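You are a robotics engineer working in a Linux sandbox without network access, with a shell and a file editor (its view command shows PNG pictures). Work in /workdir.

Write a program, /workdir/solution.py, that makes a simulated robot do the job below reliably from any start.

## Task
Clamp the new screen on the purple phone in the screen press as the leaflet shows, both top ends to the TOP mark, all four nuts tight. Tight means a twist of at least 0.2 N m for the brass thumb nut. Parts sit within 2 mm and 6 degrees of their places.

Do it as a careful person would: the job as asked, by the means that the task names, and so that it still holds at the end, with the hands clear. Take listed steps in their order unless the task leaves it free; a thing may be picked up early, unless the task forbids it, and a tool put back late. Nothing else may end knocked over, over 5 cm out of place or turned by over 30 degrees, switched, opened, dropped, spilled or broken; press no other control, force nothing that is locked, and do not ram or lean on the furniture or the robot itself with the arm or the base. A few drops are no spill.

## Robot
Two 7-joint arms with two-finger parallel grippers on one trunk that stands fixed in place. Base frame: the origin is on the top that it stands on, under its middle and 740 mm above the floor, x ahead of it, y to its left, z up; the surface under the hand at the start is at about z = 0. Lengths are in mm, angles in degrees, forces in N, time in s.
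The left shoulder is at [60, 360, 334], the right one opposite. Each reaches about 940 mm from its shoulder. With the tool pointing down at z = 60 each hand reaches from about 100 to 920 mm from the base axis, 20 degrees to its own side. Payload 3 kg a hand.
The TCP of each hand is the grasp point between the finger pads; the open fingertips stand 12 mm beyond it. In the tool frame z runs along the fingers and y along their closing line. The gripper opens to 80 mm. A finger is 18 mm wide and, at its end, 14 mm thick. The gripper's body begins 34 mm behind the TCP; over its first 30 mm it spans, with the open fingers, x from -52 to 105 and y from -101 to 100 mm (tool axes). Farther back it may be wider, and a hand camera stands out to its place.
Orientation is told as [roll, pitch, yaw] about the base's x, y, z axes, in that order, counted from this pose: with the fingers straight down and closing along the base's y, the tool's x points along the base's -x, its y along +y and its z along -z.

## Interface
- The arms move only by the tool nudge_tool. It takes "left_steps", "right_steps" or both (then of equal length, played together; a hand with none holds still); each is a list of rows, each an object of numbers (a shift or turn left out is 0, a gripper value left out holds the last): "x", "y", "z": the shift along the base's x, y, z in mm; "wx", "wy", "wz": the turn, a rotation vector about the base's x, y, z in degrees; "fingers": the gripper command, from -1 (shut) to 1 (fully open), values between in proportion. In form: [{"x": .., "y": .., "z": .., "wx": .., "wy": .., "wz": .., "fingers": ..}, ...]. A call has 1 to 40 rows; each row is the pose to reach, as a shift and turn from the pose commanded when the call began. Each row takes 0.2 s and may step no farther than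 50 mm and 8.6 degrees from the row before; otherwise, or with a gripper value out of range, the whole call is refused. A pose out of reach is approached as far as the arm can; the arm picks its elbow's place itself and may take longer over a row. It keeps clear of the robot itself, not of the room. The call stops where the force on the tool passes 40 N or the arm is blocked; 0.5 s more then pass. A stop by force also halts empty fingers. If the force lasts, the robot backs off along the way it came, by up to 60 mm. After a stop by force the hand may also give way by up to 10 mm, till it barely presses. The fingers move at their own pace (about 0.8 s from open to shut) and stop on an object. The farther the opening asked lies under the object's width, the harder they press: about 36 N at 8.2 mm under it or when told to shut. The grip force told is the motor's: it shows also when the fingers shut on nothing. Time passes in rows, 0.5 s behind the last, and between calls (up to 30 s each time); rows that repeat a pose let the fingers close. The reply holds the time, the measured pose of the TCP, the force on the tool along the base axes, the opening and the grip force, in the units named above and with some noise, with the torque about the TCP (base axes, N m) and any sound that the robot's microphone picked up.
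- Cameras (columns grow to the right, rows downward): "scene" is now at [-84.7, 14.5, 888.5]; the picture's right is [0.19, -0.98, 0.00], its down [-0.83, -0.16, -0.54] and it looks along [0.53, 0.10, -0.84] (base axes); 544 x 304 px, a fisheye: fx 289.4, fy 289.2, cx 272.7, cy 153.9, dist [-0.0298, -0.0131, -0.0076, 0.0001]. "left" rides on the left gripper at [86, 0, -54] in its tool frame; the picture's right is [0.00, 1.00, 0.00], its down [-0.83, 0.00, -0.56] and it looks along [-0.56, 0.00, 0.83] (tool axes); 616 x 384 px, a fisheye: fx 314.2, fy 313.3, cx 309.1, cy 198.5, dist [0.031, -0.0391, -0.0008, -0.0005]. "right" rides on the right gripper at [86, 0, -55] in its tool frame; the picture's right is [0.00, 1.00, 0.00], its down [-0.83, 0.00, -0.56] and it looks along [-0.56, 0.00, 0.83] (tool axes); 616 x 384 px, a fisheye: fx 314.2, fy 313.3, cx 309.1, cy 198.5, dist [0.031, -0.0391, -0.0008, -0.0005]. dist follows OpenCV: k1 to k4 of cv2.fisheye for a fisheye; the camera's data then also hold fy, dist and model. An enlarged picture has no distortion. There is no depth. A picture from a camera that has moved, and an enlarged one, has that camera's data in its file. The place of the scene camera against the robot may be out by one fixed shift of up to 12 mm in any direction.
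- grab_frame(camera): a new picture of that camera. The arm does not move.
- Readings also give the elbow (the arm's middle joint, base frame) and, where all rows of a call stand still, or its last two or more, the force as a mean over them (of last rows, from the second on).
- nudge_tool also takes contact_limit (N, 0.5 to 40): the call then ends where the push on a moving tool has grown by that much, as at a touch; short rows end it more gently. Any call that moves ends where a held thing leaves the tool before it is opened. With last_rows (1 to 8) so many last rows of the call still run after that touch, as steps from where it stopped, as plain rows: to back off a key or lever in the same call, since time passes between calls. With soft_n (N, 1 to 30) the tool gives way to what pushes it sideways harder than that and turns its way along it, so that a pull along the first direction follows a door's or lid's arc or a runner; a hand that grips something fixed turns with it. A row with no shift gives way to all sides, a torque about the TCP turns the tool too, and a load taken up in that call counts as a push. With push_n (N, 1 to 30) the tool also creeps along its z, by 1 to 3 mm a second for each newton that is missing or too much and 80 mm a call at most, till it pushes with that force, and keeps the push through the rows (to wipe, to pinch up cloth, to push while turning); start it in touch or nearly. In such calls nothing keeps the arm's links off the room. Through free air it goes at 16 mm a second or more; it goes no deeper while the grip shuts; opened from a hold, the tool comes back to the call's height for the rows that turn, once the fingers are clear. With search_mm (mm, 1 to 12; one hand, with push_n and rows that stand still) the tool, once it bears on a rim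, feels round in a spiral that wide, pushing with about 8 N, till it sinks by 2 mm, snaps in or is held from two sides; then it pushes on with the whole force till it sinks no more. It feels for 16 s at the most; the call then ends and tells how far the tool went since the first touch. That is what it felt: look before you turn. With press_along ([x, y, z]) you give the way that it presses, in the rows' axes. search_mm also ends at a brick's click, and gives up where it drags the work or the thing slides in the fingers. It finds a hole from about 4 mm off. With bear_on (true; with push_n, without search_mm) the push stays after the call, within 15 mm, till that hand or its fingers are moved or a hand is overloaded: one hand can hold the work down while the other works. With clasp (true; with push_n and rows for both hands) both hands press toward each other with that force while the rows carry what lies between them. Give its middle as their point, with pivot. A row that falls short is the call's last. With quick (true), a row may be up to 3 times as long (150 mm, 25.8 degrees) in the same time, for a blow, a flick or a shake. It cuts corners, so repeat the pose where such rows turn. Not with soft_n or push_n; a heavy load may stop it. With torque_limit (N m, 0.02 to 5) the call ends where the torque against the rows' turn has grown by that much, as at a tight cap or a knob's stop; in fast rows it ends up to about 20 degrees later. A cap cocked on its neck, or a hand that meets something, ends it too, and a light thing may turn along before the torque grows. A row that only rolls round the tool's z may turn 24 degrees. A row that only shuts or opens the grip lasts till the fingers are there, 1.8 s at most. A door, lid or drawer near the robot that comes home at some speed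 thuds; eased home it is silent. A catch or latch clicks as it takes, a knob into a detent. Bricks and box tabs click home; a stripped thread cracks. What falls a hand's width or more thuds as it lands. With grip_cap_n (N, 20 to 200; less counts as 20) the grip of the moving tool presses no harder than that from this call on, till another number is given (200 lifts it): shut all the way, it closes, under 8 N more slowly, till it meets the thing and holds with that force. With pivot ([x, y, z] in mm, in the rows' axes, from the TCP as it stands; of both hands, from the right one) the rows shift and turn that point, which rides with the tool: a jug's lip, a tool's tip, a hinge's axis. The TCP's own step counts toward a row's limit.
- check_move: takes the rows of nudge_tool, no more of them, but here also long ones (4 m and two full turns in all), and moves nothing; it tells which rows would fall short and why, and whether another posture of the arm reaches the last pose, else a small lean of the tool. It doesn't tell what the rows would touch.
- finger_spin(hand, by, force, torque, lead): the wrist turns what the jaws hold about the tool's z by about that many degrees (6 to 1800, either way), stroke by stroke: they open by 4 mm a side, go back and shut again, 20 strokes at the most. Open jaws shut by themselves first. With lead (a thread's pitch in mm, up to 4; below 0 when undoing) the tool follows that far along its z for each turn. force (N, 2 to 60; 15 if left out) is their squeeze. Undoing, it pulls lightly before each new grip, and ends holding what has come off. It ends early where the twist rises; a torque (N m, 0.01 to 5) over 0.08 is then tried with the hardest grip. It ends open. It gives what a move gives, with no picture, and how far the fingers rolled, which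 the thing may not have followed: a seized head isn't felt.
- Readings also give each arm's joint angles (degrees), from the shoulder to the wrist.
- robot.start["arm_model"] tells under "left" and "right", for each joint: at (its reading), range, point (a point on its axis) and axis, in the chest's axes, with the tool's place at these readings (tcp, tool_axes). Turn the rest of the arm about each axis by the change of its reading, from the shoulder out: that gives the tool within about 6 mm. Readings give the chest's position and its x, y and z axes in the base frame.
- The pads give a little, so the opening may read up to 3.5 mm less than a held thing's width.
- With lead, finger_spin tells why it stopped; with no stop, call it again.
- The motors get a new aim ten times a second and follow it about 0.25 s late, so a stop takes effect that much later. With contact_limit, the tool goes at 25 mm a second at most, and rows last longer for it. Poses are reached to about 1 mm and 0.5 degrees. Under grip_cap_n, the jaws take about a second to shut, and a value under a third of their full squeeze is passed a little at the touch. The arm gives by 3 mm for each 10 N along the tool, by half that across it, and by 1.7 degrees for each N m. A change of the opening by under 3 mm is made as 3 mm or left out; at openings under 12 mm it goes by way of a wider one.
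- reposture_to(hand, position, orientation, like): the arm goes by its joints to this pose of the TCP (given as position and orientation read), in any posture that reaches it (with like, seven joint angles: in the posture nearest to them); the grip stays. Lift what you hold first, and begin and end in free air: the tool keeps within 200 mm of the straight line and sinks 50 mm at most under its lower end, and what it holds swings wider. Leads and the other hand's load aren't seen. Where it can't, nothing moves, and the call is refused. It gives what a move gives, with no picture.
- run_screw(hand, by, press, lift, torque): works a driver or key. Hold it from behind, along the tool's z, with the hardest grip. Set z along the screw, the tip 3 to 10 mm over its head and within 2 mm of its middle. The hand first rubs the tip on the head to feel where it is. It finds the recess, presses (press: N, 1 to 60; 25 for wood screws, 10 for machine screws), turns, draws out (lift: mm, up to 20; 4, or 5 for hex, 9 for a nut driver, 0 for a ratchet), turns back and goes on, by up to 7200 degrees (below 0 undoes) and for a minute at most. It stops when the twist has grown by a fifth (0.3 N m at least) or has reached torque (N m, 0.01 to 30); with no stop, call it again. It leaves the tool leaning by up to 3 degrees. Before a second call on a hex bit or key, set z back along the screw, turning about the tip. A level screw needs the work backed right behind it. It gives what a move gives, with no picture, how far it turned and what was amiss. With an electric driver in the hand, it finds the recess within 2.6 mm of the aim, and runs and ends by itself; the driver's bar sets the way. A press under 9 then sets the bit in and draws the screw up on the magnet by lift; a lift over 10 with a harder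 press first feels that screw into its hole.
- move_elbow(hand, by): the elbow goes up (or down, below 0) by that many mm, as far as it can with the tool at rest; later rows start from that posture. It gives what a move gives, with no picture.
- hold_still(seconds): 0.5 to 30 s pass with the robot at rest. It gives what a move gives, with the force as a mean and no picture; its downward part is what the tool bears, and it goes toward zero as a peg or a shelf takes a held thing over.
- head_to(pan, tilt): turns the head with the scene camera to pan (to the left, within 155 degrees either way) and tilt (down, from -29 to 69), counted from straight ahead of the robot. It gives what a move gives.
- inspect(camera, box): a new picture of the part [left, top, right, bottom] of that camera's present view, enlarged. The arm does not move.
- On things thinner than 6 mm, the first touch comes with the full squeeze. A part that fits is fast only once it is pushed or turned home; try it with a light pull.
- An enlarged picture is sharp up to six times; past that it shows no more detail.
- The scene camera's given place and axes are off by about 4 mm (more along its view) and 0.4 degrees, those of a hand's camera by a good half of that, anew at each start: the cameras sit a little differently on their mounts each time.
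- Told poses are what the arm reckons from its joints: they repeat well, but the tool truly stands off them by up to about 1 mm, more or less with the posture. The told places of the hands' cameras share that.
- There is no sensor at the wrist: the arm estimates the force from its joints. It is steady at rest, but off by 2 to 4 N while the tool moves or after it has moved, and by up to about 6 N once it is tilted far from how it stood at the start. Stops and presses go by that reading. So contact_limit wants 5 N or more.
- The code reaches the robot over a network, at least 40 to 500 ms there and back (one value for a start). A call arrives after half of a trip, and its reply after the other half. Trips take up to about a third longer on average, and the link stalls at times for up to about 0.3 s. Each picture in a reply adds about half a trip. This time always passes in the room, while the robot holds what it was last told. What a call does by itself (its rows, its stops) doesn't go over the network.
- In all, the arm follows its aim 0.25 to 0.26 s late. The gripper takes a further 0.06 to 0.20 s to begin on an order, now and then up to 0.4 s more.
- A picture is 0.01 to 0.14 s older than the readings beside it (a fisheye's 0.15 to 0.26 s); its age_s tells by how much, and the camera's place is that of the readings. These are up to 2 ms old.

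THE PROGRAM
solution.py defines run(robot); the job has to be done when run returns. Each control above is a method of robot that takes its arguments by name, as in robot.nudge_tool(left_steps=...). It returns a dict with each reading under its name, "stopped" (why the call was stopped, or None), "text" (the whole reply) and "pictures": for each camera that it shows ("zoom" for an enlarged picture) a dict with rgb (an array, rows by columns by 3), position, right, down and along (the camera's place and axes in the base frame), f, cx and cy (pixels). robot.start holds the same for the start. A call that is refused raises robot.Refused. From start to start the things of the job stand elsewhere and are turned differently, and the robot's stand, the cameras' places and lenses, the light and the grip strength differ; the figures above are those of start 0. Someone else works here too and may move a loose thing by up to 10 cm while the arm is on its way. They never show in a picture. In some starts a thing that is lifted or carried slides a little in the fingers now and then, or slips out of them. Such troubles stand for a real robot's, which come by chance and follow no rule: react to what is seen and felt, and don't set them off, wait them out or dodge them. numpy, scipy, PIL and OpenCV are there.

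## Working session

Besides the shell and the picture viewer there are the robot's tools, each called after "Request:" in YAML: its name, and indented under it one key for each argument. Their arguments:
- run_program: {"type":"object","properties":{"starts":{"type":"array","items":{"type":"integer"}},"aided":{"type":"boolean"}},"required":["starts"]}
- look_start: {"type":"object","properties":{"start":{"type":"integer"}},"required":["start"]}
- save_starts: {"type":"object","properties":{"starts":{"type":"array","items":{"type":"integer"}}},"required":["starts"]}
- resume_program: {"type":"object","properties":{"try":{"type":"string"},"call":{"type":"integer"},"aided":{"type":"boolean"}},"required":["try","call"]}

Start 0 reads:
time: 0.0
left_position: [530.6, 12.7, 244.5]
left_orientation: [0.0, 0.0, 0.1]
left_ft_force: [0.0, 0.0, 0.0]
left_torque: [0.0, 0.0, 0.0]
left_grip_width: 80.1
left_grasp_force: 0.1
left_joint angles: [32.9, 11.8, 3.7, 116.8, -1.0, 51.4, 37.2]
left_elbow: [178.9, 277.0, 626.0]
right_position: [469.3, -353.2, 280.5]
right_orientation: [-0.1, 0.0, 0.1]
right_ft_force: [0.0, 0.0, 0.0]
right_torque: [0.0, 0.0, 0.0]
right_grip_width: 80.1
right_grasp_force: 0.1
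right_joint angles: [-0.5, -20.3, 1.4, 148.3, 0.5, 52.0, 0.4]
right_elbow: [28.1, -358.1, 658.9]
chest position: [0.2, -0.0, 334.0]
chest axes: [[1.0, 0.0004, 0.0], [-0.0004, 1.0, 0.0], [0.0, 0.0, 1.0]]
head pan, tilt: [10.9, 57.4]
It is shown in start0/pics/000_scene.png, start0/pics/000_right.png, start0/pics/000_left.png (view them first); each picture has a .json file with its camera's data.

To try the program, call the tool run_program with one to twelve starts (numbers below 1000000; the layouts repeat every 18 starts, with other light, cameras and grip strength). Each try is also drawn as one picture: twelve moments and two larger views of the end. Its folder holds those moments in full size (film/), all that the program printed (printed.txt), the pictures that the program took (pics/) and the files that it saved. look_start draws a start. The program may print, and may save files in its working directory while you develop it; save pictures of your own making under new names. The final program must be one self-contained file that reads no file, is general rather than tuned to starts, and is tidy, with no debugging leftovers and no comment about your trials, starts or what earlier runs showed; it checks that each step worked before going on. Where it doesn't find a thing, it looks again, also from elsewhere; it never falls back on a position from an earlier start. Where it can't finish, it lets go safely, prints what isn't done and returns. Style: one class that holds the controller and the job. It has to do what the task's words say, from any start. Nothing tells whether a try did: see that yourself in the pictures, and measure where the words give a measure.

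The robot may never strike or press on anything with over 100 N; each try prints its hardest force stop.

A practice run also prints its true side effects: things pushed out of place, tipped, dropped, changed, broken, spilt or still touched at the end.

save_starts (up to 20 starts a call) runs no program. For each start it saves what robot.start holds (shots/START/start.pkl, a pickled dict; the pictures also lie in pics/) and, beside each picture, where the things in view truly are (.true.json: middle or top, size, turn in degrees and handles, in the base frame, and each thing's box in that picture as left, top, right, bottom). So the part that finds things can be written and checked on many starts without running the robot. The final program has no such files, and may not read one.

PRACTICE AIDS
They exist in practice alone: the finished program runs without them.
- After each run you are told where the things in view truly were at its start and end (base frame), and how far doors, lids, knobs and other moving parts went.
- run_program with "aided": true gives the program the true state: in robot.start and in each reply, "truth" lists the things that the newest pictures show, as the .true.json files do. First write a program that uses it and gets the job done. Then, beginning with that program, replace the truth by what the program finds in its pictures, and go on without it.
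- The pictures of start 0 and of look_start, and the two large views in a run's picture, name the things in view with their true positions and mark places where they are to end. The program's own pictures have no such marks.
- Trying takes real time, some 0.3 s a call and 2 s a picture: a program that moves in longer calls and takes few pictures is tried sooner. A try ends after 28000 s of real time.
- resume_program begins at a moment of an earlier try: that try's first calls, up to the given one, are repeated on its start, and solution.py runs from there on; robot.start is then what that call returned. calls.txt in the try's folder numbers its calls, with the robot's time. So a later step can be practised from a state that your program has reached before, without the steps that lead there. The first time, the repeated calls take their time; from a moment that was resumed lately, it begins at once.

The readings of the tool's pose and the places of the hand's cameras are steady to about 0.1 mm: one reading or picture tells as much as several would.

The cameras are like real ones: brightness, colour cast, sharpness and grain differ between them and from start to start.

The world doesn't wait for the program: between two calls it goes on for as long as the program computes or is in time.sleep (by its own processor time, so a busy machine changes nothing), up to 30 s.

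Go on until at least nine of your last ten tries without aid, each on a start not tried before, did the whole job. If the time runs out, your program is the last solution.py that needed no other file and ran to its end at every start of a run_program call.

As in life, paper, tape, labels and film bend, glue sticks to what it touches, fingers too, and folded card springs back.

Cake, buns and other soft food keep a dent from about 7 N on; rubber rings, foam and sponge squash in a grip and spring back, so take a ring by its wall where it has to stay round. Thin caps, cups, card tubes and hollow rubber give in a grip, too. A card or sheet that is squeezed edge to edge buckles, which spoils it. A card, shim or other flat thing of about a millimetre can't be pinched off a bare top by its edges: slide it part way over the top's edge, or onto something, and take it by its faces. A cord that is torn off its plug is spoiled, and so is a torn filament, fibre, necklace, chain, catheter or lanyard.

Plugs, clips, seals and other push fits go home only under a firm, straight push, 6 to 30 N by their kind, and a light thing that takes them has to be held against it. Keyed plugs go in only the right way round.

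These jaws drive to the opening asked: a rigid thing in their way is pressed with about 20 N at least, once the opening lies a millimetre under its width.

```bash
cd /workdir; ls -laR . | head -60; cat start0/pics/*.json
```

```text
.:
total 16
drwxr-xr-x  4 agent agent 4096 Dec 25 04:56 .
drwxr-xr-x 22 root  root  4096 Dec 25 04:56 ..
drwxr-xr-x  2 agent agent 4096 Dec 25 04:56 pics
drwxr-xr-x  3 agent agent 4096 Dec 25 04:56 start0

./pics:
total 8
drwxr-xr-x 2 agent agent 4096 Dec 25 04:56 .
drwxr-xr-x 4 agent agent 4096 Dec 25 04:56 ..

./start0:
total 12
drwxr-xr-x 3 agent agent 4096 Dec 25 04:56 .
drwxr-xr-x 4 agent agent 4096 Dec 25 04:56 ..
drwxr-xr-x 2 agent agent 4096 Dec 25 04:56 pics

./start0/pics:
total 904
drwxr-xr-x 2 agent agent   4096 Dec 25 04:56 .
drwxr-xr-x 3 agent agent   4096 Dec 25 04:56 ..
-rw-r--r-- 1 agent agent    266 Jan  1  1970 000_left.json
-rw-r--r-- 1 agent agent 358722 Jan  1  1970 000_left.png
-rw-r--r-- 1 agent agent    269 Jan  1  1970 000_right.json
-rw-r--r-- 1 agent agent 288650 Jan  1  1970 000_right.png
-rw-r--r-- 1 agent agent    269 Jan  1  1970 000_scene.json
-rw-r--r-- 1 agent agent 252630 Jan  1  1970 000_scene.png
{"position": [444.0, 13.1, 297.8], "right": [-0.001, 1.0, -0.0001], "down": [0.826, 0.0009, 0.5636], "along": [0.5636, 0.0006, -0.826], "f": 314.2, "cx": 309.1, "cy": 198.5, "fy": 313.3, "dist": [0.031, -0.0391, -0.0008, -0.0005], "model": "fisheye", "age_s": 0.188}{"position": [383.6, -352.7, 334.0], "right": [-0.0019, 1.0, -0.0004], "down": [0.8264, 0.0017, 0.563], "along": [0.563, 0.0007, -0.8264], "f": 314.2, "cx": 309.1, "cy": 198.5, "fy": 313.3, "dist": [0.031, -0.0391, -0.0008, -0.0005], "model": "fisheye", "age_s": 0.224}{"position": [-84.7, 14.5, 888.5], "right": [0.189, -0.982, 0.0], "down": [-0.8273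, -0.1593, -0.5387], "along": [0.529, 0.1018, -0.8425], "f": 289.4, "cx": 272.7, "cy": 153.9, "fy": 289.2, "dist": [-0.0298, -0.0131, -0.0076, 0.0001], "model": "fisheye", "age_s": 0.217}
```

View /workdir/start0/pics/000_scene.png

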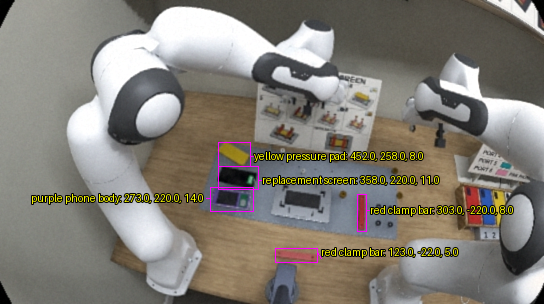

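View /workdir/start0/pics/000_left.png

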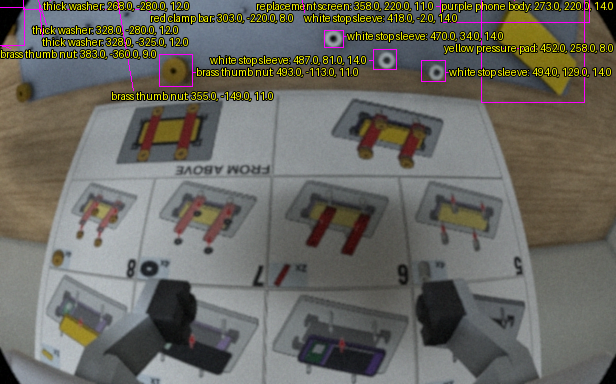

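View /workdir/start0/pics/000_right.png

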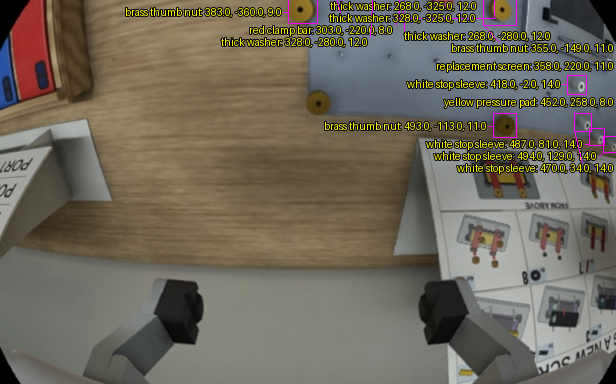

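Request:
save_starts:
  starts: [0,1,2,3,4,5,6,7,8,9,10,11,12,13,14,15,16,17]

```text
shots/0: start.pkl, pics/000_scene.true.json, pics/000_right.true.json, pics/000_left.true.json
shots/1: start.pkl, pics/000_scene.true.json, pics/000_right.true.json, pics/000_left.true.json
shots/2: start.pkl, pics/000_scene.true.json, pics/000_right.true.json, pics/000_left.true.json
shots/3: start.pkl, pics/000_scene.true.json, pics/000_right.true.json, pics/000_left.true.json
shots/4: start.pkl, pics/000_scene.true.json, pics/000_right.true.json, pics/000_left.true.json
shots/5: start.pkl, pics/000_scene.true.json, pics/000_right.true.json, pics/000_left.true.json
shots/6: start.pkl, pics/000_scene.true.json, pics/000_right.true.json, pics/000_left.true.json
shots/7: start.pkl, pics/000_scene.true.json, pics/000_right.true.json, pics/000_left.true.json
shots/8: start.pkl, pics/000_scene.true.json, pics/000_right.true.json, pics/000_left.true.json
shots/9: start.pkl, pics/000_scene.true.json, pics/000_right.true.json, pics/000_left.true.json
shots/10: start.pkl, pics/000_scene.true.json, pics/000_right.true.json, pics/000_left.true.json
shots/11: start.pkl, pics/000_scene.true.json, pics/000_right.true.json, pics/000_left.true.json
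shots/12: start.pkl, pics/000_scene.true.json, pics/000_right.true.json, pics/000_left.true.json
shots/13: start.pkl, pics/000_scene.true.json, pics/000_right.true.json, pics/000_left.true.json
shots/14: start.pkl, pics/000_scene.true.json, pics/000_right.true.json, pics/000_left.true.json
shots/15: start.pkl, pics/000_scene.true.json, pics/000_right.true.json, pics/000_left.true.json
shots/16: start.pkl, pics/000_scene.true.json, pics/000_right.true.json, pics/000_left.true.json
shots/17: start.pkl, pics/000_scene.true.json, pics/000_right.true.json, pics/000_left.true.json
```

Request:
look_start:
  start: 1

```text
time: 0.0
left_position: [591.2, -46.3, 333.2]
left_orientation: [0.0, 0.0, 0.0]
left_ft_force: [0.0, 0.0, 0.0]
left_torque: [0.0, 0.0, 0.0]
left_grip_width: 80.0
left_grasp_force: 0.0
left_joint angles: [33.4, 21.6, 4.8, 89.1, -1.9, 69.4, 38.6]
left_elbow: [216.9, 247.9, 598.0]
right_position: [434.8, -512.1, 272.4]
right_orientation: [0.0, 0.0, 0.0]
right_ft_force: [0.0, 0.0, 0.0]
right_torque: [0.0, 0.0, 0.0]
right_grip_width: 80.0
right_grasp_force: 0.1
right_joint angles: [-23.5, -20.5, 1.4, 149.7, 0.6, 50.7, -22.6]
right_elbow: [31.1, -345.0, 659.0]
chest position: [0.0, -0.0, 334.1]
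chest axes: [[1.0, 0.0004, 0.0], [-0.0004, 1.0, 0.0], [0.0, 0.0, 1.0]]
head pan, tilt: [-23.1, 68.0]
pictures: runs/002_start1/pics/000_scene.png, runs/002_start1/pics/000_right.png, runs/002_start1/pics/000_left.png
```

```bash
cd /workdir; ls -R runs shots/0; cat shots/0/pics/000_scene.true.json; echo; cat shots/0/pics/000_left.true.json; python3 -c "
import pickle
d=pickle.load(open('shots/0/start.pkl','rb'))
for k,v in d.items():
    if k=='pictures':
        for c,p in v.items(): print(c,{a:(b if a!='rgb' else b.shape) for a,b in p.items()})
    else: print(k,':',v)
"; nproc; free -g; python3 -c "import cv2,scipy,numpy,sys;print(cv2.__version__,scipy.__version__,numpy.__version__,sys.version)"; pip list 2>/dev/null
```

```text
runs:
002_start1

runs/002_start1:
pics

runs/002_start1/pics:
000_left.json
000_left.png
000_right.json
000_right.png
000_scene.json
000_scene.png

shots/0:
pics
start.pkl

shots/0/pics:
000_left.json
000_left.png
000_left.true.json
000_right.json
000_right.png
000_right.true.json
000_scene.json
000_scene.png
000_scene.true.json
{"time_s": 0.0, "things": [{"name": "purple phone body", "centre": [273.0, 220.0, 14.0], "size": [132.0, 64.0, 8.0], "yaw": -88.0, "tilt": 0, "foot_top_z": [10.0, 18.0], "box": [210, 187, 253, 211]}, {"name": "replacement screen", "centre": [358.0, 220.0, 11.0], "size": [132.0, 64.0, 2.0], "yaw": -92.0, "tilt": 0, "foot_top_z": [10.0, 12.0], "box": [218, 166, 258, 189]}, {"name": "yellow pressure pad", "centre": [452.0, 258.0, 8.0], "size": [116.0, 50.0, 10.0], "yaw": -113.0, "tilt": 0, "foot_top_z": [3.0, 13.0], "box": [218, 142, 250, 166]}, {"name": "red clamp bar", "centre": [123.0, -22.0, 5.0], "size": [22.0, 128.0, 10.0], "yaw": -178.0, "tilt": 0, "foot_top_z": [0.0, 10.0], "box": [275, 248, 317, 262]}, {"name":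 "red clamp bar", "centre": [303.0, -220.0, 8.0], "size": [22.0, 128.0, 10.0], "yaw": -88.0, "tilt": 0, "foot_top_z": [3.0, 13.0], "box": [357, 194, 366, 231]}, {"name": "white stop sleeve", "centre": [487.0, 81.0, 14.0], "size": [14.0, 14.0, 22.0], "yaw": -26.0, "tilt": 0, "foot_top_z": [3.0, 25.0]}, {"name": "thick washer", "centre": [268.0, -280.0, 12.0], "size": [20.0, 20.0, 3.0], "yaw": -90.0, "tilt": 0, "foot_top_z": [10.0, 13.0]}, {"name": "white stop sleeve", "centre": [494.0, 129.0, 14.0], "size": [14.0, 14.0, 22.0], "yaw": -91.0, "tilt": 0, "foot_top_z": [3.0, 25.0]}, {"name": "thick washer", "centre": [268.0, -325.0, 12.0], "size": [20.0, 20.0, 3.0], "yaw": -90.0, "tilt": 0, "foot_top_z": [10.0, 13.0]}, {"name": "white stop sleeve", "centre": [470.0, 34.0, 14.0], "size": [14.0, 14.0, 22.0], "yaw": 81.0, "tilt": 0, "foot_top_z": [3.0, 25.0]}, {"name": "thick washer", "centre": [328.0, -280.0, 12.0], "size": [20.0, 20.0, 3.0], "yaw": -90.0, "tilt": 0, "foot_top_z": [10.0, 13.0]}, {"name": "white stop sleeve", "centre": [418.0, -2.0, 14.0], "size": [14.0, 14.0, 22.0], "yaw": -176.0, "tilt": 0, "foot_top_z": [3.0, 25.0]}, {"name": "thick washer", "centre": [328.0, -325.0, 12.0], "size": [20.0, 20.0, 3.0], "yaw": -90.0, "tilt": 0, "foot_top_z": [10.0, 13.0]}, {"name": "brass thumb nut", "centre": [355.0, -149.0, 11.0], "size": [26.0, 26.0, 15.0], "yaw": 3.0, "tilt": 0, "foot_top_z": [3.0, 18.0]}, {"name": "brass thumb nut", "centre": [493.0, -113.0, 11.0], "size": [26.0, 26.0, 15.0], "yaw": 77.0, "tilt": 0, "foot_top_z": [3.0, 18.0]}, {"name": "brass thumb nut", "centre": [383.0, -360.0, 9.0], "size": [26.0, 26.0, 15.0], "yaw": 103.0, "tilt": 21, "foot_top_z": [-3.0, 22.0]}]}
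{"time_s": 0.0, "things": [{"name": "purple phone body", "centre": [273.0, 220.0, 14.0], "size": [132.0, 64.0, 8.0], "yaw": -88.0, "tilt": 0, "foot_top_z": [10.0, 18.0], "box": [446, -127, 582, -40]}, {"name": "replacement screen", "centre": [358.0, 220.0, 11.0], "size": [132.0, 64.0, 2.0], "yaw": -92.0, "tilt": 0, "foot_top_z": [10.0, 12.0], "box": [440, -94, 589, 22]}, {"name": "yellow pressure pad", "centre": [452.0, 258.0, 8.0], "size": [116.0, 50.0, 10.0], "yaw": -113.0, "tilt": 0, "foot_top_z": [3.0, 13.0], "box": [481, -8, 584, 102]}, {"name": "red clamp bar", "centre": [123.0, -22.0, 5.0], "size": [22.0, 128.0, 10.0], "yaw": -178.0, "tilt": 0, "foot_top_z": [0.0, 10.0]}, {"name": "red clamp bar", "centre": [303.0, -220.0, 8.0], "size": [22.0, 128.0, 10.0], "yaw": -88.0, "tilt": 0, "foot_top_z": [3.0, 13.0], "box": [23, -118, 146, 9]}, {"name": "white stop sleeve", "centre": [487.0, 81.0, 14.0], "size": [14.0, 14.0, 22.0], "yaw": -26.0, "tilt": 0, "foot_top_z": [3.0, 25.0], "box": [373, 49, 396, 69]}, {"name": "thick washer", "centre": [268.0, -280.0, 12.0], "size": [20.0, 20.0, 3.0], "yaw": -90.0, "tilt": 0, "foot_top_z": [10.0, 13.0], "box": [43, -72, 57, -60]}, {"name": "white stop sleeve", "centre": [494.0, 129.0, 14.0], "size": [14.0, 14.0, 22.0], "yaw": -91.0, "tilt": 0, "foot_top_z": [3.0, 25.0], "box": [421, 60, 445, 81]}, {"name": "thick washer", "centre": [268.0, -325.0, 12.0], "size": [20.0, 20.0, 3.0], "yaw": -90.0, "tilt": 0, "foot_top_z": [10.0, 13.0]}, {"name": "white stop sleeve", "centre": [470.0, 34.0, 14.0], "size": [14.0, 14.0, 22.0], "yaw": 81.0, "tilt": 0, "foot_top_z": [3.0, 25.0], "box": [324, 30, 343, 47]}, {"name": "thick washer", "centre": [328.0, -280.0, 12.0], "size": [20.0, 20.0, 3.0], "yaw": -90.0, "tilt": 0, "foot_top_z": [10.0, 13.0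], "box": [32, -50, 60, -18]}, {"name": "white stop sleeve", "centre": [418.0, -2.0, 14.0], "size": [14.0, 14.0, 22.0], "yaw": -176.0, "tilt": 0, "foot_top_z": [3.0, 25.0], "box": [280, -29, 300, -11]}, {"name": "thick washer", "centre": [328.0, -325.0, 12.0], "size": [20.0, 20.0, 3.0], "yaw": -90.0, "tilt": 0, "foot_top_z": [10.0, 13.0], "box": [12, -35, 38, -3]}, {"name": "brass thumb nut", "centre": [355.0, -149.0, 11.0], "size": [26.0, 26.0, 15.0], "yaw": 3.0, "tilt": 0, "foot_top_z": [3.0, 18.0], "box": [111, -76, 156, -35]}, {"name": "brass thumb nut", "centre": [493.0, -113.0, 11.0], "size": [26.0, 26.0, 15.0], "yaw": 77.0, "tilt": 0, "foot_top_z": [3.0, 18.0], "box": [159, 54, 192, 86]}, {"name": "brass thumb nut", "centre": [383.0, -360.0, 9.0], "size": [26.0, 26.0, 15.0], "yaw": 103.0, "tilt": 21, "foot_top_z": [-3.0, 22.0], "box": [-3, 7, 24, 45]}]}stopped : None
text : time: 0.0
left_position: [530.6, 12.7, 244.5]
left_orientation: [0.0, 0.0, 0.1]
left_ft_force: [0.0, 0.0, 0.0]
left_torque: [0.0, 0.0, 0.0]
left_grip_width: 80.1
left_grasp_force: 0.1
left_joint angles: [32.9, 11.8, 3.7, 116.8, -1.0, 51.4, 37.2]
left_elbow: [178.9, 277.0, 626.0]
right_position: [469.3, -353.2, 280.5]
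right_orientation: [-0.1, 0.0, 0.1]
right_ft_force: [0.0, 0.0, 0.0]
right_torque: [0.0, 0.0, 0.0]
right_grip_width: 80.1
right_grasp_force: 0.1
right_joint angles: [-0.5, -20.3, 1.4, 148.3, 0.5, 52.0, 0.4]
right_elbow: [28.1, -358.1, 658.9]
chest position: [0.2, -0.0, 334.0]
chest axes: [[1.0, 0.0004, 0.0], [-0.0004, 1.0, 0.0], [0.0, 0.0, 1.0]]
head pan, tilt: [10.9, 57.4]
time : 0.0
left_position : [530.6, 12.7, 244.5]
left_orientation : [0.0, 0.0, 0.1]
left_ft_force : [0.0, 0.0, 0.0]
left_torque : [0.0, 0.0, 0.0]
left_grip_width : 80.1
left_grasp_force : 0.1
left_joint angles : [32.9, 11.8, 3.7, 116.8, -1.0, 51.4, 37.2]
left_elbow : [178.9, 277.0, 626.0]
right_position : [469.3, -353.2, 280.5]
right_orientation : [-0.1, 0.0, 0.1]
right_ft_force : [0.0, 0.0, 0.0]
right_torque : [0.0, 0.0, 0.0]
right_grip_width : 80.1
right_grasp_force : 0.1
right_joint angles : [-0.5, -20.3, 1.4, 148.3, 0.5, 52.0, 0.4]
right_elbow : [28.1, -358.1, 658.9]
chest position : [0.2, -0.0, 334.0]
chest axes : [[1.0, 0.0004, 0.0], [-0.0004, 1.0, 0.0], [0.0, 0.0, 1.0]]
head pan, tilt : [10.9, 57.4]
scene {'position': array([-84.7,  14.5, 888.5]), 'right': array([ 0.189, -0.982,  0.   ]), 'down': array([-0.8273, -0.1593, -0.5387]), 'along': array([ 0.529 ,  0.1018, -0.8425]), 'f': 289.4, 'cx': 272.7, 'cy': 153.9, 'fy': 289.2, 'dist': array([-0.0298, -0.0131, -0.0076,  0.0001]), 'model': 'fisheye', 'age_s': 0.217, 'rgb': (304, 544, 3)}
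right {'position': array([ 383.6, -352.7,  334. ]), 'right': array([-1.9e-03,  1.0e+00, -4.0e-04]), 'down': array([0.8264, 0.0017, 0.563 ]), 'along': array([ 5.630e-01,  7.000e-04, -8.264e-01]), 'f': 314.2, 'cx': 309.1, 'cy': 198.5, 'fy': 313.3, 'dist': array([ 0.031 , -0.0391, -0.0008, -0.0005]), 'model': 'fisheye', 'age_s': 0.224, 'rgb': (384, 616, 3)}
left {'position': array([444. ,  13.1, 297.8]), 'right': array([-1.e-03,  1.e+00, -1.e-04]), 'down': array([0.826 , 0.0009, 0.5636]), 'along': array([ 5.636e-01,  6.000e-04, -8.260e-01]), 'f': 314.2, 'cx': 309.1, 'cy': 198.5, 'fy': 313.3, 'dist': array([ 0.031 , -0.0391, -0.0008, -0.0005]), 'model': 'fisheye', 'age_s': 0.188, 'rgb': (384, 616, 3)}
arm_model : {'left': {'at': [32.86, 11.83, 3.73, 116.78, -0.97, 51.37, 37.16], 'range': [[-164.0, 164.0], [-99.0, 99.0], [-164.0, 164.0], [6.0, 174.0], [-164.0, 164.0], [-33.0, 179.0], [-209.0, 119.0]], 'point': [[60.0, 360.0, 0.0], [60.0, 360.0, 0.0], [114.4, 324.9, 309.3], [179.2, 276.6, 292.4], [460.4, 65.5, 117.5], [460.4, 65.5, 117.5], [530.6, 12.3, 10.6]], 'axis': [[0.0, 0.0, -1.0], [0.5426, 0.84, 0.0], [-0.1722, 0.1112, -0.9788], [0.595, 0.8036, -0.0134], [-0.6233, 0.4718, 0.6236], [0.6035, 0.7974, -0.0001], [-0.0007, 0.0007, 1.0]], 'slides': [False, False, False, False, False, False, False], 'tcp': [530.7, 12.3, -89.4], 'tool_axes': [[-1.0, -0.0008, -0.0007], [-0.0008, 1.0, -0.0007], [0.0007, -0.0007, -1.0]]}, 'right': {'at': [-0.47, -20.29, 1.42, 148.31, 0.53, 51.99, 0.44], 'range': [[-164.0, 164.0], [-99.0, 99.0], [-164.0, 164.0], [6.0, 174.0], [-164.0, 164.0], [-33.0, 179.0], [-209.0, 119.0]], 'point': [[60.0, -360.0, 0.0], [60.0, -360.0, 0.0], [-49.6, -359.1, 296.4], [27.8, -357.7, 325.0], [381.1, -353.8, 153.5], [381.1, -353.8, 153.5], [469.1, -353.1, 46.5]], 'axis':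 [[0.0, 0.0, 1.0], [0.0082, 1.0, 0.0], [-0.3468, 0.0028, 0.938], [-0.0151, 0.9999, -0.0086], [0.7877, 0.0066, -0.616], [-0.0094, 1.0, -0.0013], [-0.0002, -0.0013, -1.0]], 'slides': [False, False, False, False, False, False, False], 'tcp': [469.0, -353.3, -53.5], 'tool_axes': [[-1.0, -0.0018, 0.0002], [-0.0018, 1.0, -0.0013], [-0.0002, -0.0013, -1.0]]}}
2
               total        used        free      shared  buff/cache   available
Mem:               3           0           3           0           0           3
Swap:              0           0           0
4.12.0 1.16.1 2.3.5 3.13.15 (main, Aug  5 2026, 12:25:43) [GCC 15.3.0]
```

View /workdir/runs/002_start1/pics/000_scene.png

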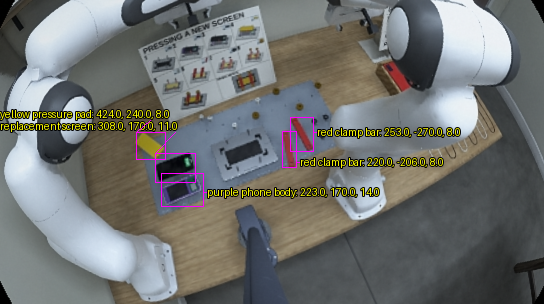

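```bash
cd /workdir; cat > montage.py <<'E'
import cv2,sys,numpy as np
def montage(files,cols,out,scale=1.0,labels=None):
    ims=[]
    for i,f in enumerate(files):
        im=cv2.imread(f) if isinstance(f,str) else f
        if scale!=1: im=cv2.resize(im,None,fx=scale,fy=scale,interpolation=cv2.INTER_CUBIC if scale>1 else cv2.INTER_AREA)
        im=im.copy()
        if labels: cv2.putText(im,str(labels[i]),(5,18),0,0.6,(0,255,255),2)
        ims.append(im)
    h=max(i.shape[0] for i in ims); w=max(i.shape[1] for i in ims)
    rows=(len(ims)+cols-1)//cols
    M=np.zeros((rows*h,cols*w,3),np.uint8)
    for k,im in enumerate(ims):
        r,c=divmod(k,cols); M[r*h:r*h+im.shape[0],c*w:c*w+im.shape[1]]=im
    cv2.imwrite(out,M)
E
mkdir -p v; python3 -c "
from montage import *
montage([f'shots/{i}/pics/000_scene.png' for i in range(9)],3,'v/m1.png',labels=range(9))
montage([f'shots/{i}/pics/000_scene.png' for i in range(9,18)],3,'v/m2.png',labels=range(9,18))
import json,pickle
for i in range(18):
    T={}
    for c in ['scene','left','right']:
        for t in json.load(open(f'shots/{i}/pics/000_{c}.true.json'))['things']:
            T[(t['name'],tuple(t['centre']))]=t
    d=pickle.load(open(f'shots/{i}/start.pkl','rb'))
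    print(i,d['left_position'],d['right_position'],d['head pan, tilt'],d['chest position'])
    by={}
    for k,t in sorted(T.items()):
        by.setdefault(t['name'],[]).append('(%d %d %d y%d%s)'%(*t['centre'],t['yaw'],' T%d'%t['tilt'] if t['tilt'] else ''))
    print('   '+'; '.join(k.split()[-1]+' '+''.join(v) for k,v in by.items()))
"
```

```text
0 [530.6, 12.7, 244.5] [469.3, -353.2, 280.5] [10.9, 57.4] [0.2, -0.0, 334.0]
   nut (355 -149 11 y3)(383 -360 9 y103 T21)(493 -113 11 y77); body (273 220 14 y-88); bar (123 -22 5 y-178)(303 -220 8 y-88); screen (358 220 11 y-92); washer (268 -325 12 y-90)(268 -280 12 y-90)(328 -325 12 y-90)(328 -280 12 y-90); sleeve (418 -2 14 y-176)(470 34 14 y81)(487 81 14 y-26)(494 129 14 y-91); pad (452 258 8 y-113)
1 [591.2, -46.3, 333.2] [434.8, -512.1, 272.4] [-23.1, 68.0] [0.0, -0.0, 334.1]
   nut (349 -307 11 y10)(377 -152 11 y72)(441 -257 11 y58); body (223 170 14 y-88); bar (220 -206 8 y-104)(253 -270 8 y-88); screen (308 170 11 y-92); washer (218 -375 12 y-90)(218 -330 12 y-90)(278 -375 12 y-90)(278 -330 12 y-90); sleeve (365 -71 14 y89)(427 -1 14 y175)(428 -180 14 y-32)(444 26 14 y1); pad (424 240 8 y-146)
2 [543.7, 133.5, 319.0] [492.9, -439.6, 325.2] [27.3, 66.1] [-0.1, -0.2, 334.0]
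   nut (330 -269 11 y160)(366 -103 11 y48)(440 -78 11 y-89); body (223 270 14 y-88); bar (134 -183 7 y-64 T2)(253 -115 8 y-90); screen (308 270 11 y-92); washer (218 -275 12 y-90)(218 -230 12 y-90)(278 -275 12 y-90)(278 -230 12 y-90); sleeve (382 78 14 y132)(390 23 14 y180)(442 154 14 y49)(468 251 7 y-82 T90); pad (423 330 8 y86)
3 [629.7, 36.8, 338.2] [408.6, -345.5, 330.6] [22.1, 60.5] [0.0, -0.1, 334.2]
   nut (352 165 11 y171)(403 -151 11 y74)(422 -265 11 y148); body (223 270 14 y-88); bar (77 -115 5 y139)(253 -115 8 y-90); screen (308 270 11 y-92); washer (218 -275 12 y-90)(218 -230 12 y-90)(278 -275 12 y-90)(278 -230 12 y-90); sleeve (279 -183 14 y173)(434 22 14 y82)(436 114 14 y-169)(442 -15 14 y105); pad (404 318 8 y85)
4 [484.1, 27.1, 289.6] [494.9, -448.0, 261.1] [28.6, 55.2] [-0.0, -0.0, 334.0]
   nut (350 -106 11 y47)(430 -80 11 y165)(438 -201 11 y-101); body (223 270 14 y-88); bar (122 -193 7 y-103 T2)(253 -115 8 y-90); screen (308 270 11 y-92); washer (218 -275 12 y-90)(218 -230 12 y-90)(278 -275 12 y-90)(278 -230 12 y-90); sleeve (361 179 14 y-123)(390 -168 14 y-135)(418 2 14 y85)(426 53 14 y-54); pad (415 356 8 y54)
5 [556.6, 63.5, 250.8] [450.8, -464.3, 255.5] [20.5, 53.6] [0.0, -0.2, 334.1]
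   nut (333 -234 11 y150)(420 -103 11 y-136)(442 -52 11 y-15); body (223 270 14 y-88); bar (204 -172 8 y-105)(233 -102 8 y95); screen (308 270 11 y-92); washer (218 -275 12 y-90)(218 -230 12 y-90)(278 -275 12 y-90)(278 -230 12 y-90); sleeve (360 66 14 y86)(361 -135 14 y-102)(372 145 14 y61)(461 228 7 y-99 T90); pad (393 270 8 y-87)
6 [663.5, 41.0, 337.6] [481.0, -469.0, 281.9] [-26.3, 54.2] [0.1, 0.1, 333.9]
   nut (429 -131 11 y15)(457 -262 11 y-164)(494 82 11 y-5); body (273 220 14 y-88); bar (116 -109 5 y177)(281 -190 8 y115); screen (358 220 11 y-92); washer (268 -325 12 y-90)(268 -280 12 y-90)(328 -325 12 y-90)(328 -280 12 y-90); sleeve (354 103 14 y75)(473 -46 14 y31)(482 21 14 y-65)(484 121 14 y-97); pad (476 292 8 y-21)
7 [639.2, -60.2, 247.3] [319.5, -481.2, 338.6] [-17.2, 68.8] [0.3, -0.0, 334.0]
   nut (428 -267 11 y-90)(486 -229 11 y-126)(502 -414 8 y6); body (273 170 14 y-88); bar (163 -197 5 y-136)(303 -270 8 y-88); screen (358 170 11 y-92); washer (268 -375 12 y-90)(268 -330 12 y-90)(328 -375 12 y-90)(328 -330 12 y-90); sleeve (406 -188 14 y-151)(439 -72 14 y-105)(461 63 14 y118)(473 -176 14 y-114); pad (430 266 8 y-89)
8 [605.2, 105.0, 298.8] [518.8, -304.4, 290.2] [-14.1, 68.8] [0.1, -0.2, 334.2]
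   nut (409 -92 11 y-15)(462 -121 11 y-76)(469 -262 11 y-16); body (273 270 14 y-88); bar (103 -105 5 y177)(303 -115 8 y-90); screen (358 270 11 y-92); washer (268 -275 12 y-90)(268 -230 12 y-90)(328 -275 12 y-90)(328 -230 12 y-90); sleeve (418 -51 14 y149)(435 97 14 y14)(481 64 14 y127)(482 132 14 y-18); pad (443 270 8 y-87)
9 [631.7, 9.8, 241.5] [342.6, -393.5, 348.2] [-22.7, 63.5] [-0.1, 0.0, 333.9]
   nut (370 -265 11 y89)(436 -118 11 y133)(507 -408 8 y106); body (273 170 14 y-88); bar (232 -273 8 y-86)(303 -215 8 y-90); screen (358 170 11 y-92); washer (268 -375 12 y-90)(268 -330 12 y-90)(328 -375 12 y-90)(328 -330 12 y-90); sleeve (396 80 14 y99)(474 48 14 y52)(489 -217 14 y-55)(496 -156 14 y95); pad (475 257 8 y-162)
10 [570.0, 4.9, 258.7] [433.7, -426.0, 255.5] [0.8, 49.5] [-0.1, -0.1, 334.1]
   nut (213 -314 9 y-137 T18)(443 -215 11 y134)(472 68 11 y-31); body (273 220 14 y-88); bar (303 -220 8 y-88)(303 -165 8 y-90); screen (358 220 11 y-92); washer (268 -325 12 y-90)(268 -280 12 y-90)(328 -325 12 y-90)(328 -280 12 y-90); sleeve (403 -128 14 y-113)(412 22 14 y-80)(434 156 14 y-15)(474 13 14 y114); pad (485 257 8 y158)
11 [637.4, 91.7, 284.3] [513.8, -432.9, 242.0] [7.2, 63.4] [-0.1, 0.1, 334.2]
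   nut (339 -246 11 y-64)(415 115 11 y16)(426 29 11 y94)(455 -252 8 y-59); body (223 270 14 y-88); bar (139 -49 13 y-1 T91)(165 -191 8 y-10 T7); screen (308 270 11 y-92); leaflet (561 48 133 y-90); washer (278 -275 12 y-90)(278 -230 12 y-90); sleeve (347 -112 14 y-71)(363 -60 14 y-103)(413 -102 14 y11)(430 182 14 y-150); pad (393 270 8 y-87)
12 [563.3, 35.7, 282.3] [512.0, -434.7, 250.5] [-13.3, 68.8] [0.1, -0.1, 334.0]
   nut (339 -299 11 y-57)(347 -109 11 y28)(422 -167 11 y38)(436 -226 11 y-161); body (223 270 14 y-88); bar (35 -126 5 y46)(253 -115 8 y-90); screen (308 270 11 y-92); leaflet (578 156 133 y-92); washer (278 -275 12 y-90)(278 -230 12 y-90); sleeve (413 167 14 y-23)(419 60 14 y-63)(429 1 14 y44)(434 -128 14 y12); pad (393 270 8 y-87)
13 [587.7, 41.5, 244.7] [485.8, -352.2, 279.4] [-17.1, 68.8] [0.1, 0.0, 334.0]
   nut (419 5 11 y-154)(428 -217 11 y-90)(485 -266 11 y109); body (273 220 14 y-88); bar (173 -94 5 y26)(298 -180 8 y-129); screen (358 220 11 y-92); washer (268 -325 12 y-90)(268 -280 12 y-90)(328 -325 12 y-90)(328 -280 12 y-90); sleeve (350 115 14 y-67)(443 -61 14 y-111)(495 -141 14 y-89)(514 -18 7 y-89 T90); pad (460 223 8 y92)
14 [549.2, 104.3, 253.5] [481.4, -310.4, 247.4] [37.2, 50.0] [0.2, -0.1, 334.1]
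   nut (318 -241 11 y-82)(378 -115 11 y-90)(411 -156 11 y9); body (223 270 14 y-88); bar (253 -170 8 y-88)(253 -115 8 y-90); screen (308 270 11 y-92); washer (218 -275 12 y-90)(218 -230 12 y-90)(278 -275 12 y-90)(278 -230 12 y-90); sleeve (382 127 14 y-142)(429 115 14 y-123)(446 224 14 y-135)(459 15 7 y-92 T90); pad (440 323 8 y-98)
15 [576.1, 52.8, 328.5] [540.7, -428.0, 293.8] [-2.9, 50.5] [0.0, -0.1, 333.9]
   nut (398 -215 11 y101)(479 -105 11 y9)(491 -304 11 y103); body (273 220 14 y-88); bar (212 -10 7 y-6 T8)(303 -165 8 y-90); screen (358 220 11 y-92); washer (268 -325 12 y-90)(268 -280 12 y-90)(328 -325 12 y-90)(328 -280 12 y-90); sleeve (334 113 14 y61)(433 182 14 y164)(464 -179 14 y-172)(469 -146 14 y-27); pad (468 310 8 y-90)
16 [553.7, 81.9, 297.6] [459.9, -394.1, 323.3] [-2.3, 61.2] [-0.1, 0.1, 333.8]
   nut (371 -116 11 y-69)(430 -314 10 y-78 T40)(479 -183 11 y114); body (273 270 14 y-88); bar (254 -118 8 y88)(303 -170 8 y-88); screen (358 270 11 y-92); washer (268 -275 12 y-90)(268 -230 12 y-90)(328 -275 12 y-90)(328 -230 12 y-90); sleeve (410 -143 14 y124)(413 -46 14 y79)(424 172 14 y174)(480 -60 14 y-132); pad (443 270 8 y-87)
17 [578.4, 84.4, 318.8] [485.0, -351.3, 253.0] [25.6, 46.2] [-0.0, 0.0, 333.8]
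   nut (315 -117 11 y-29)(418 5 11 y-29)(426 -244 11 y-161); body (223 270 14 y-88); bar (121 126 5 y4)(203 -99 8 y85); screen (308 270 11 y-92); washer (218 -275 12 y-90)(218 -230 12 y-90)(278 -275 12 y-90)(278 -230 12 y-90); sleeve (367 -30 14 y-10)(368 -84 14 y158)(405 190 14 y-14)(424 86 14 y155); pad (393 270 8 y-87)
```

View /workdir/v/m1.png

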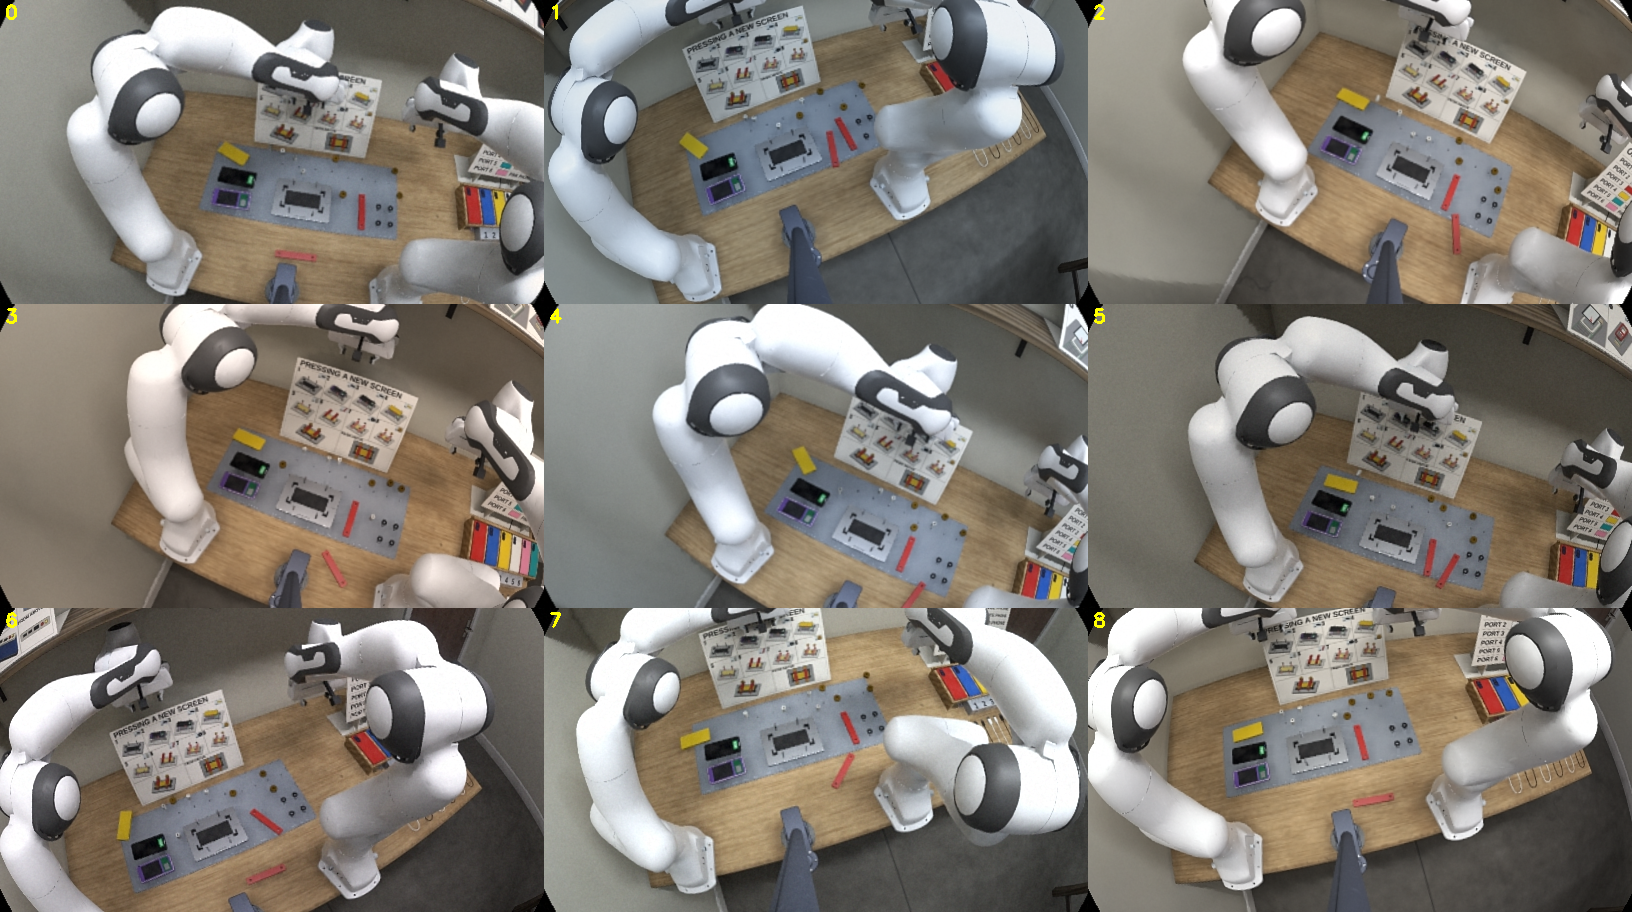

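View /workdir/v/m2.png

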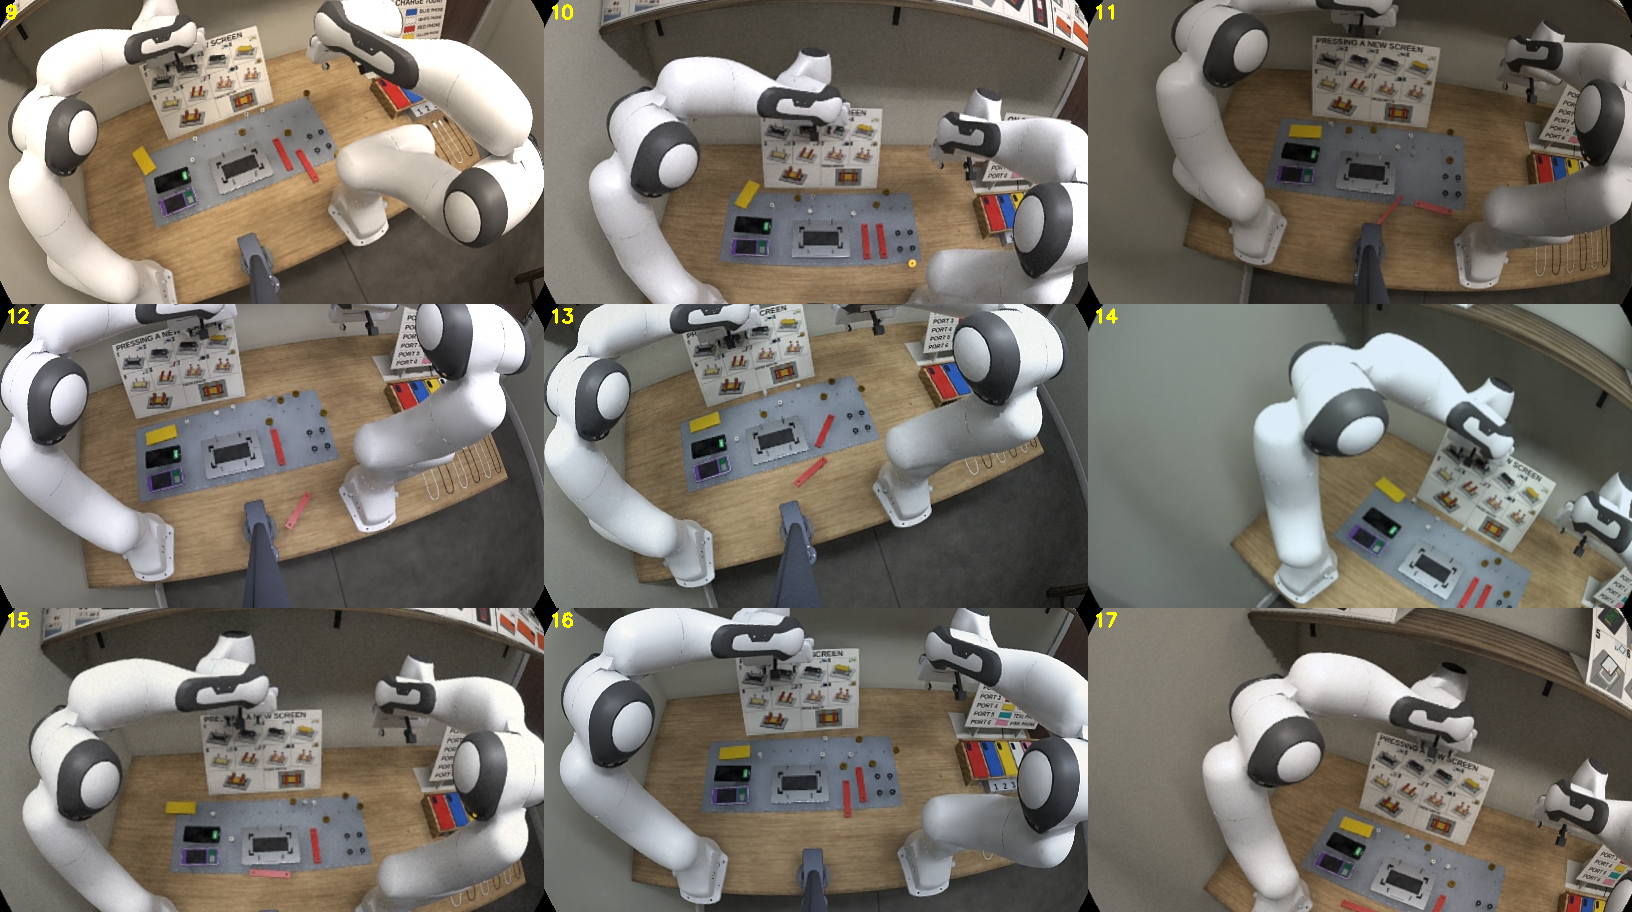

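```bash
cd /workdir; cat > solution.py <<'E'
import numpy as np, json
def run(robot):
    s=robot.start
    print(s.keys())
    print(json.dumps(s.get('truth'),default=str)[:3000])
    r=robot.inspect(camera='scene',box=[230,50,400,170])
    print(r['text']); print({k:v for k,v in r['pictures']['zoom'].items() if k!='rgb'}, r['pictures']['zoom']['rgb'].shape)
    r=robot.grab_frame(camera='left')
    print(r['text'])
E

```

```text
(no output)
```

Request:
run_program:
  starts: [11]
  aided: true

```text
start 11: the program ran to its end; ended at 1 s after 2 calls; force stops 0; side effects: none; picture: runs/003_start11/film.png
truly, at the start (base frame, mm): purple phone body middle [223.0, 270.0, 14.0], turned -88.0 degrees; replacement screen middle [308.0, 270.0, 11.0], turned -92.0 degrees; yellow pressure pad middle [393.0, 270.0, 8.0], turned -87.0 degrees; red clamp bar middle [139.0, -49.0, 13.0], turned -1.0 degrees; red clamp bar middle [165.0, -191.0, 8.0], turned -10.0 degrees; white stop sleeve middle [363.0, -60.0, 14.0], turned -103.0 degrees; white stop sleeve middle [430.0, 182.0, 14.0], turned -150.0 degrees; white stop sleeve middle [413.0, -102.0, 14.0], turned 11.0 degrees; thick washer middle [278.0, -230.0, 12.0], turned -90.0 degrees; white stop sleeve middle [347.0, -112.0, 14.0], turned -71.0 degrees; thick washer middle [278.0, -275.0, 12.0], turned -90.0 degrees; brass thumb nut middle [415.0, 115.0, 11.0], turned 16.0 degrees; brass thumb nut middle [426.0, 29.0, 11.0], turned 94.0 degrees; brass thumb nut middle [339.0, -246.0, 11.0], turned -64.0 degrees; brass thumb nut middle [455.0, -252.0, 8.0], turned -59.0 degrees; screen press leaflet middle [561.0, 48.0, 133.0], turned -90.0 degrees
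truly, at the end (base frame, mm): purple phone body middle [223.0, 270.0, 14.0], turned -88.0 degrees; replacement screen middle [308.0, 270.0, 11.0], turned -92.0 degrees; yellow pressure pad middle [393.0, 270.0, 8.0], turned -87.0 degrees; red clamp bar middle [139.0, -49.0, 13.0], turned -1.0 degrees; red clamp bar middle [165.0, -191.0, 8.0], turned -10.0 degrees; white stop sleeve middle [363.0, -60.0, 14.0], turned -103.0 degrees; thick washer middle [218.0, -230.0, 12.0], turned -90.0 degrees; white stop sleeve middle [430.0, 182.0, 14.0], turned -150.0 degrees; thick washer middle [218.0, -275.0, 12.0], turned -90.0 degrees; white stop sleeve middle [413.0, -102.0, 14.0], turned 11.0 degrees; thick washer middle [278.0, -230.0, 12.0], turned -90.0 degrees; white stop sleeve middle [347.0, -112.0, 14.0], turned -71.0 degrees; thick washer middle [278.0, -275.0, 12.0], turned -90.0 degrees; brass thumb nut middle [415.0, 115.0, 11.0], turned 16.0 degrees; brass thumb nut middle [426.0, 29.0, 11.0], turned 94.0 degrees; brass thumb nut middle [339.0, -246.0, 11.0], turned -64.0 degrees
, 64.0, 8.0], "yaw": -88.0, "tilt": 0, "foot_top_z": [10.0, 18.0]}, {"name": "replacement screen", "centre": [308.0, 270.0, 11.0], "size": [132.0, 64.0, 2.0], "yaw": -92.0, "tilt": 0, "foot_top_z": [10.0, 12.0]}, {"name": "yellow pressure pad", "centre": [393.0, 270.0, 8.0], "size": [116.0, 50.0, 10.0], "yaw": -87.0, "tilt": 0, "foot_top_z": [3.0, 13.0]}, {"name": "red clamp bar", "centre": [139.0, -49.0, 13.0], "size": [22.0, 128.0, 10.0], "yaw": -1.0, "tilt": 91, "foot_top_z": [0.0, 26.0]}, {"name": "red clamp bar", "centre": [165.0, -191.0, 8.0], "size": [22.0, 128.0, 10.0], "yaw": -10.0, "tilt": 7, "foot_top_z": [0.0, 15.0]}, {"name": "white stop sleeve", "centre": [363.0, -60.0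, 14.0], "size": [14.0, 14.0, 22.0], "yaw": -103.0, "tilt": 0, "foot_top_z": [3.0, 25.0]}, {"name": "white stop sleeve", "centre": [430.0, 182.0, 14.0], "size": [14.0, 14.0, 22.0], "yaw": -150.0, "tilt": 0, "foot_top_z": [3.0, 25.0]}, {"name": "white stop sleeve", "centre": [413.0, -102.0, 14.0], "size": [14.0, 14.0, 22.0], "yaw": 11.0, "tilt": 0, "foot_top_z": [3.0, 25.0]}, {"name": "thick washer", "centre": [278.0, -230.0, 12.0], "size": [20.0, 20.0, 3.0], "yaw": -90.0, "tilt": 0, "foot_top_z": [10.0, 13.0]}, {"name": "white stop sleeve", "centre": [347.0, -112.0, 14.0], "size": [14.0, 14.0, 22.0], "yaw": -71.0, "tilt": 0, "foot_top_z": [3.0, 25.0]}, {"name": "thick washer", "centre": [278.0, -275.0, 12.0], "size": [20.0, 20.0, 3.0], "yaw": -90.0, "tilt": 0, "foot_top_z": [10.0, 13.0]}, {"name": "brass thumb nut", "centre": [415.0, 115.0, 11.0], "size": [26.0, 26.0, 15.0], "yaw": 16.0, "tilt": 0, "foot_top_z": [3.0, 18.0]}, {"name": "brass thumb nut", "centre": [426.0, 29.0, 11.0], "size": [26.0, 26.0, 15.0], "yaw": 94.0, "tilt": 0, "foot_top_z": [3.0, 18.0]}, {"name": "brass thumb nut", "centre": [339.0, -246.0, 11.0], "size": [26.0, 26.0, 15.0], "yaw": -64.0, "tilt": 0, "foot_top_z": [3.0, 18.0]}, {"name": "brass thumb nut", "centre": [455.0, -252.0, 8.0], "size": [26.0, 26.0, 15.0], "yaw": -59.0, "tilt": 0, "foot_top_z": [0.0, 15.0]}, {"name": "screen press leaflet", "centre": [561.0, 48.0, 133.0], "size": [420.0, 193.0, 265.0], "yaw": -90.0, "tilt": 0, "foot_top_z": [0.0, 265.0]}]
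2.86 times; it has an f, cx and cy of its own
{'position': array([-91.9,   8.6, 880.9]), 'right': array([ 0.1246, -0.9922,  0.    ]), 'down': array([-0.8871, -0.1113, -0.448 ]), 'along': array([ 0.4445,  0.0558, -0.894 ]), 'f': 827.5, 'cx': 129.0, 'cy': 416.4, 'age_s': 0.223} (544, 544, 3)
taken
```

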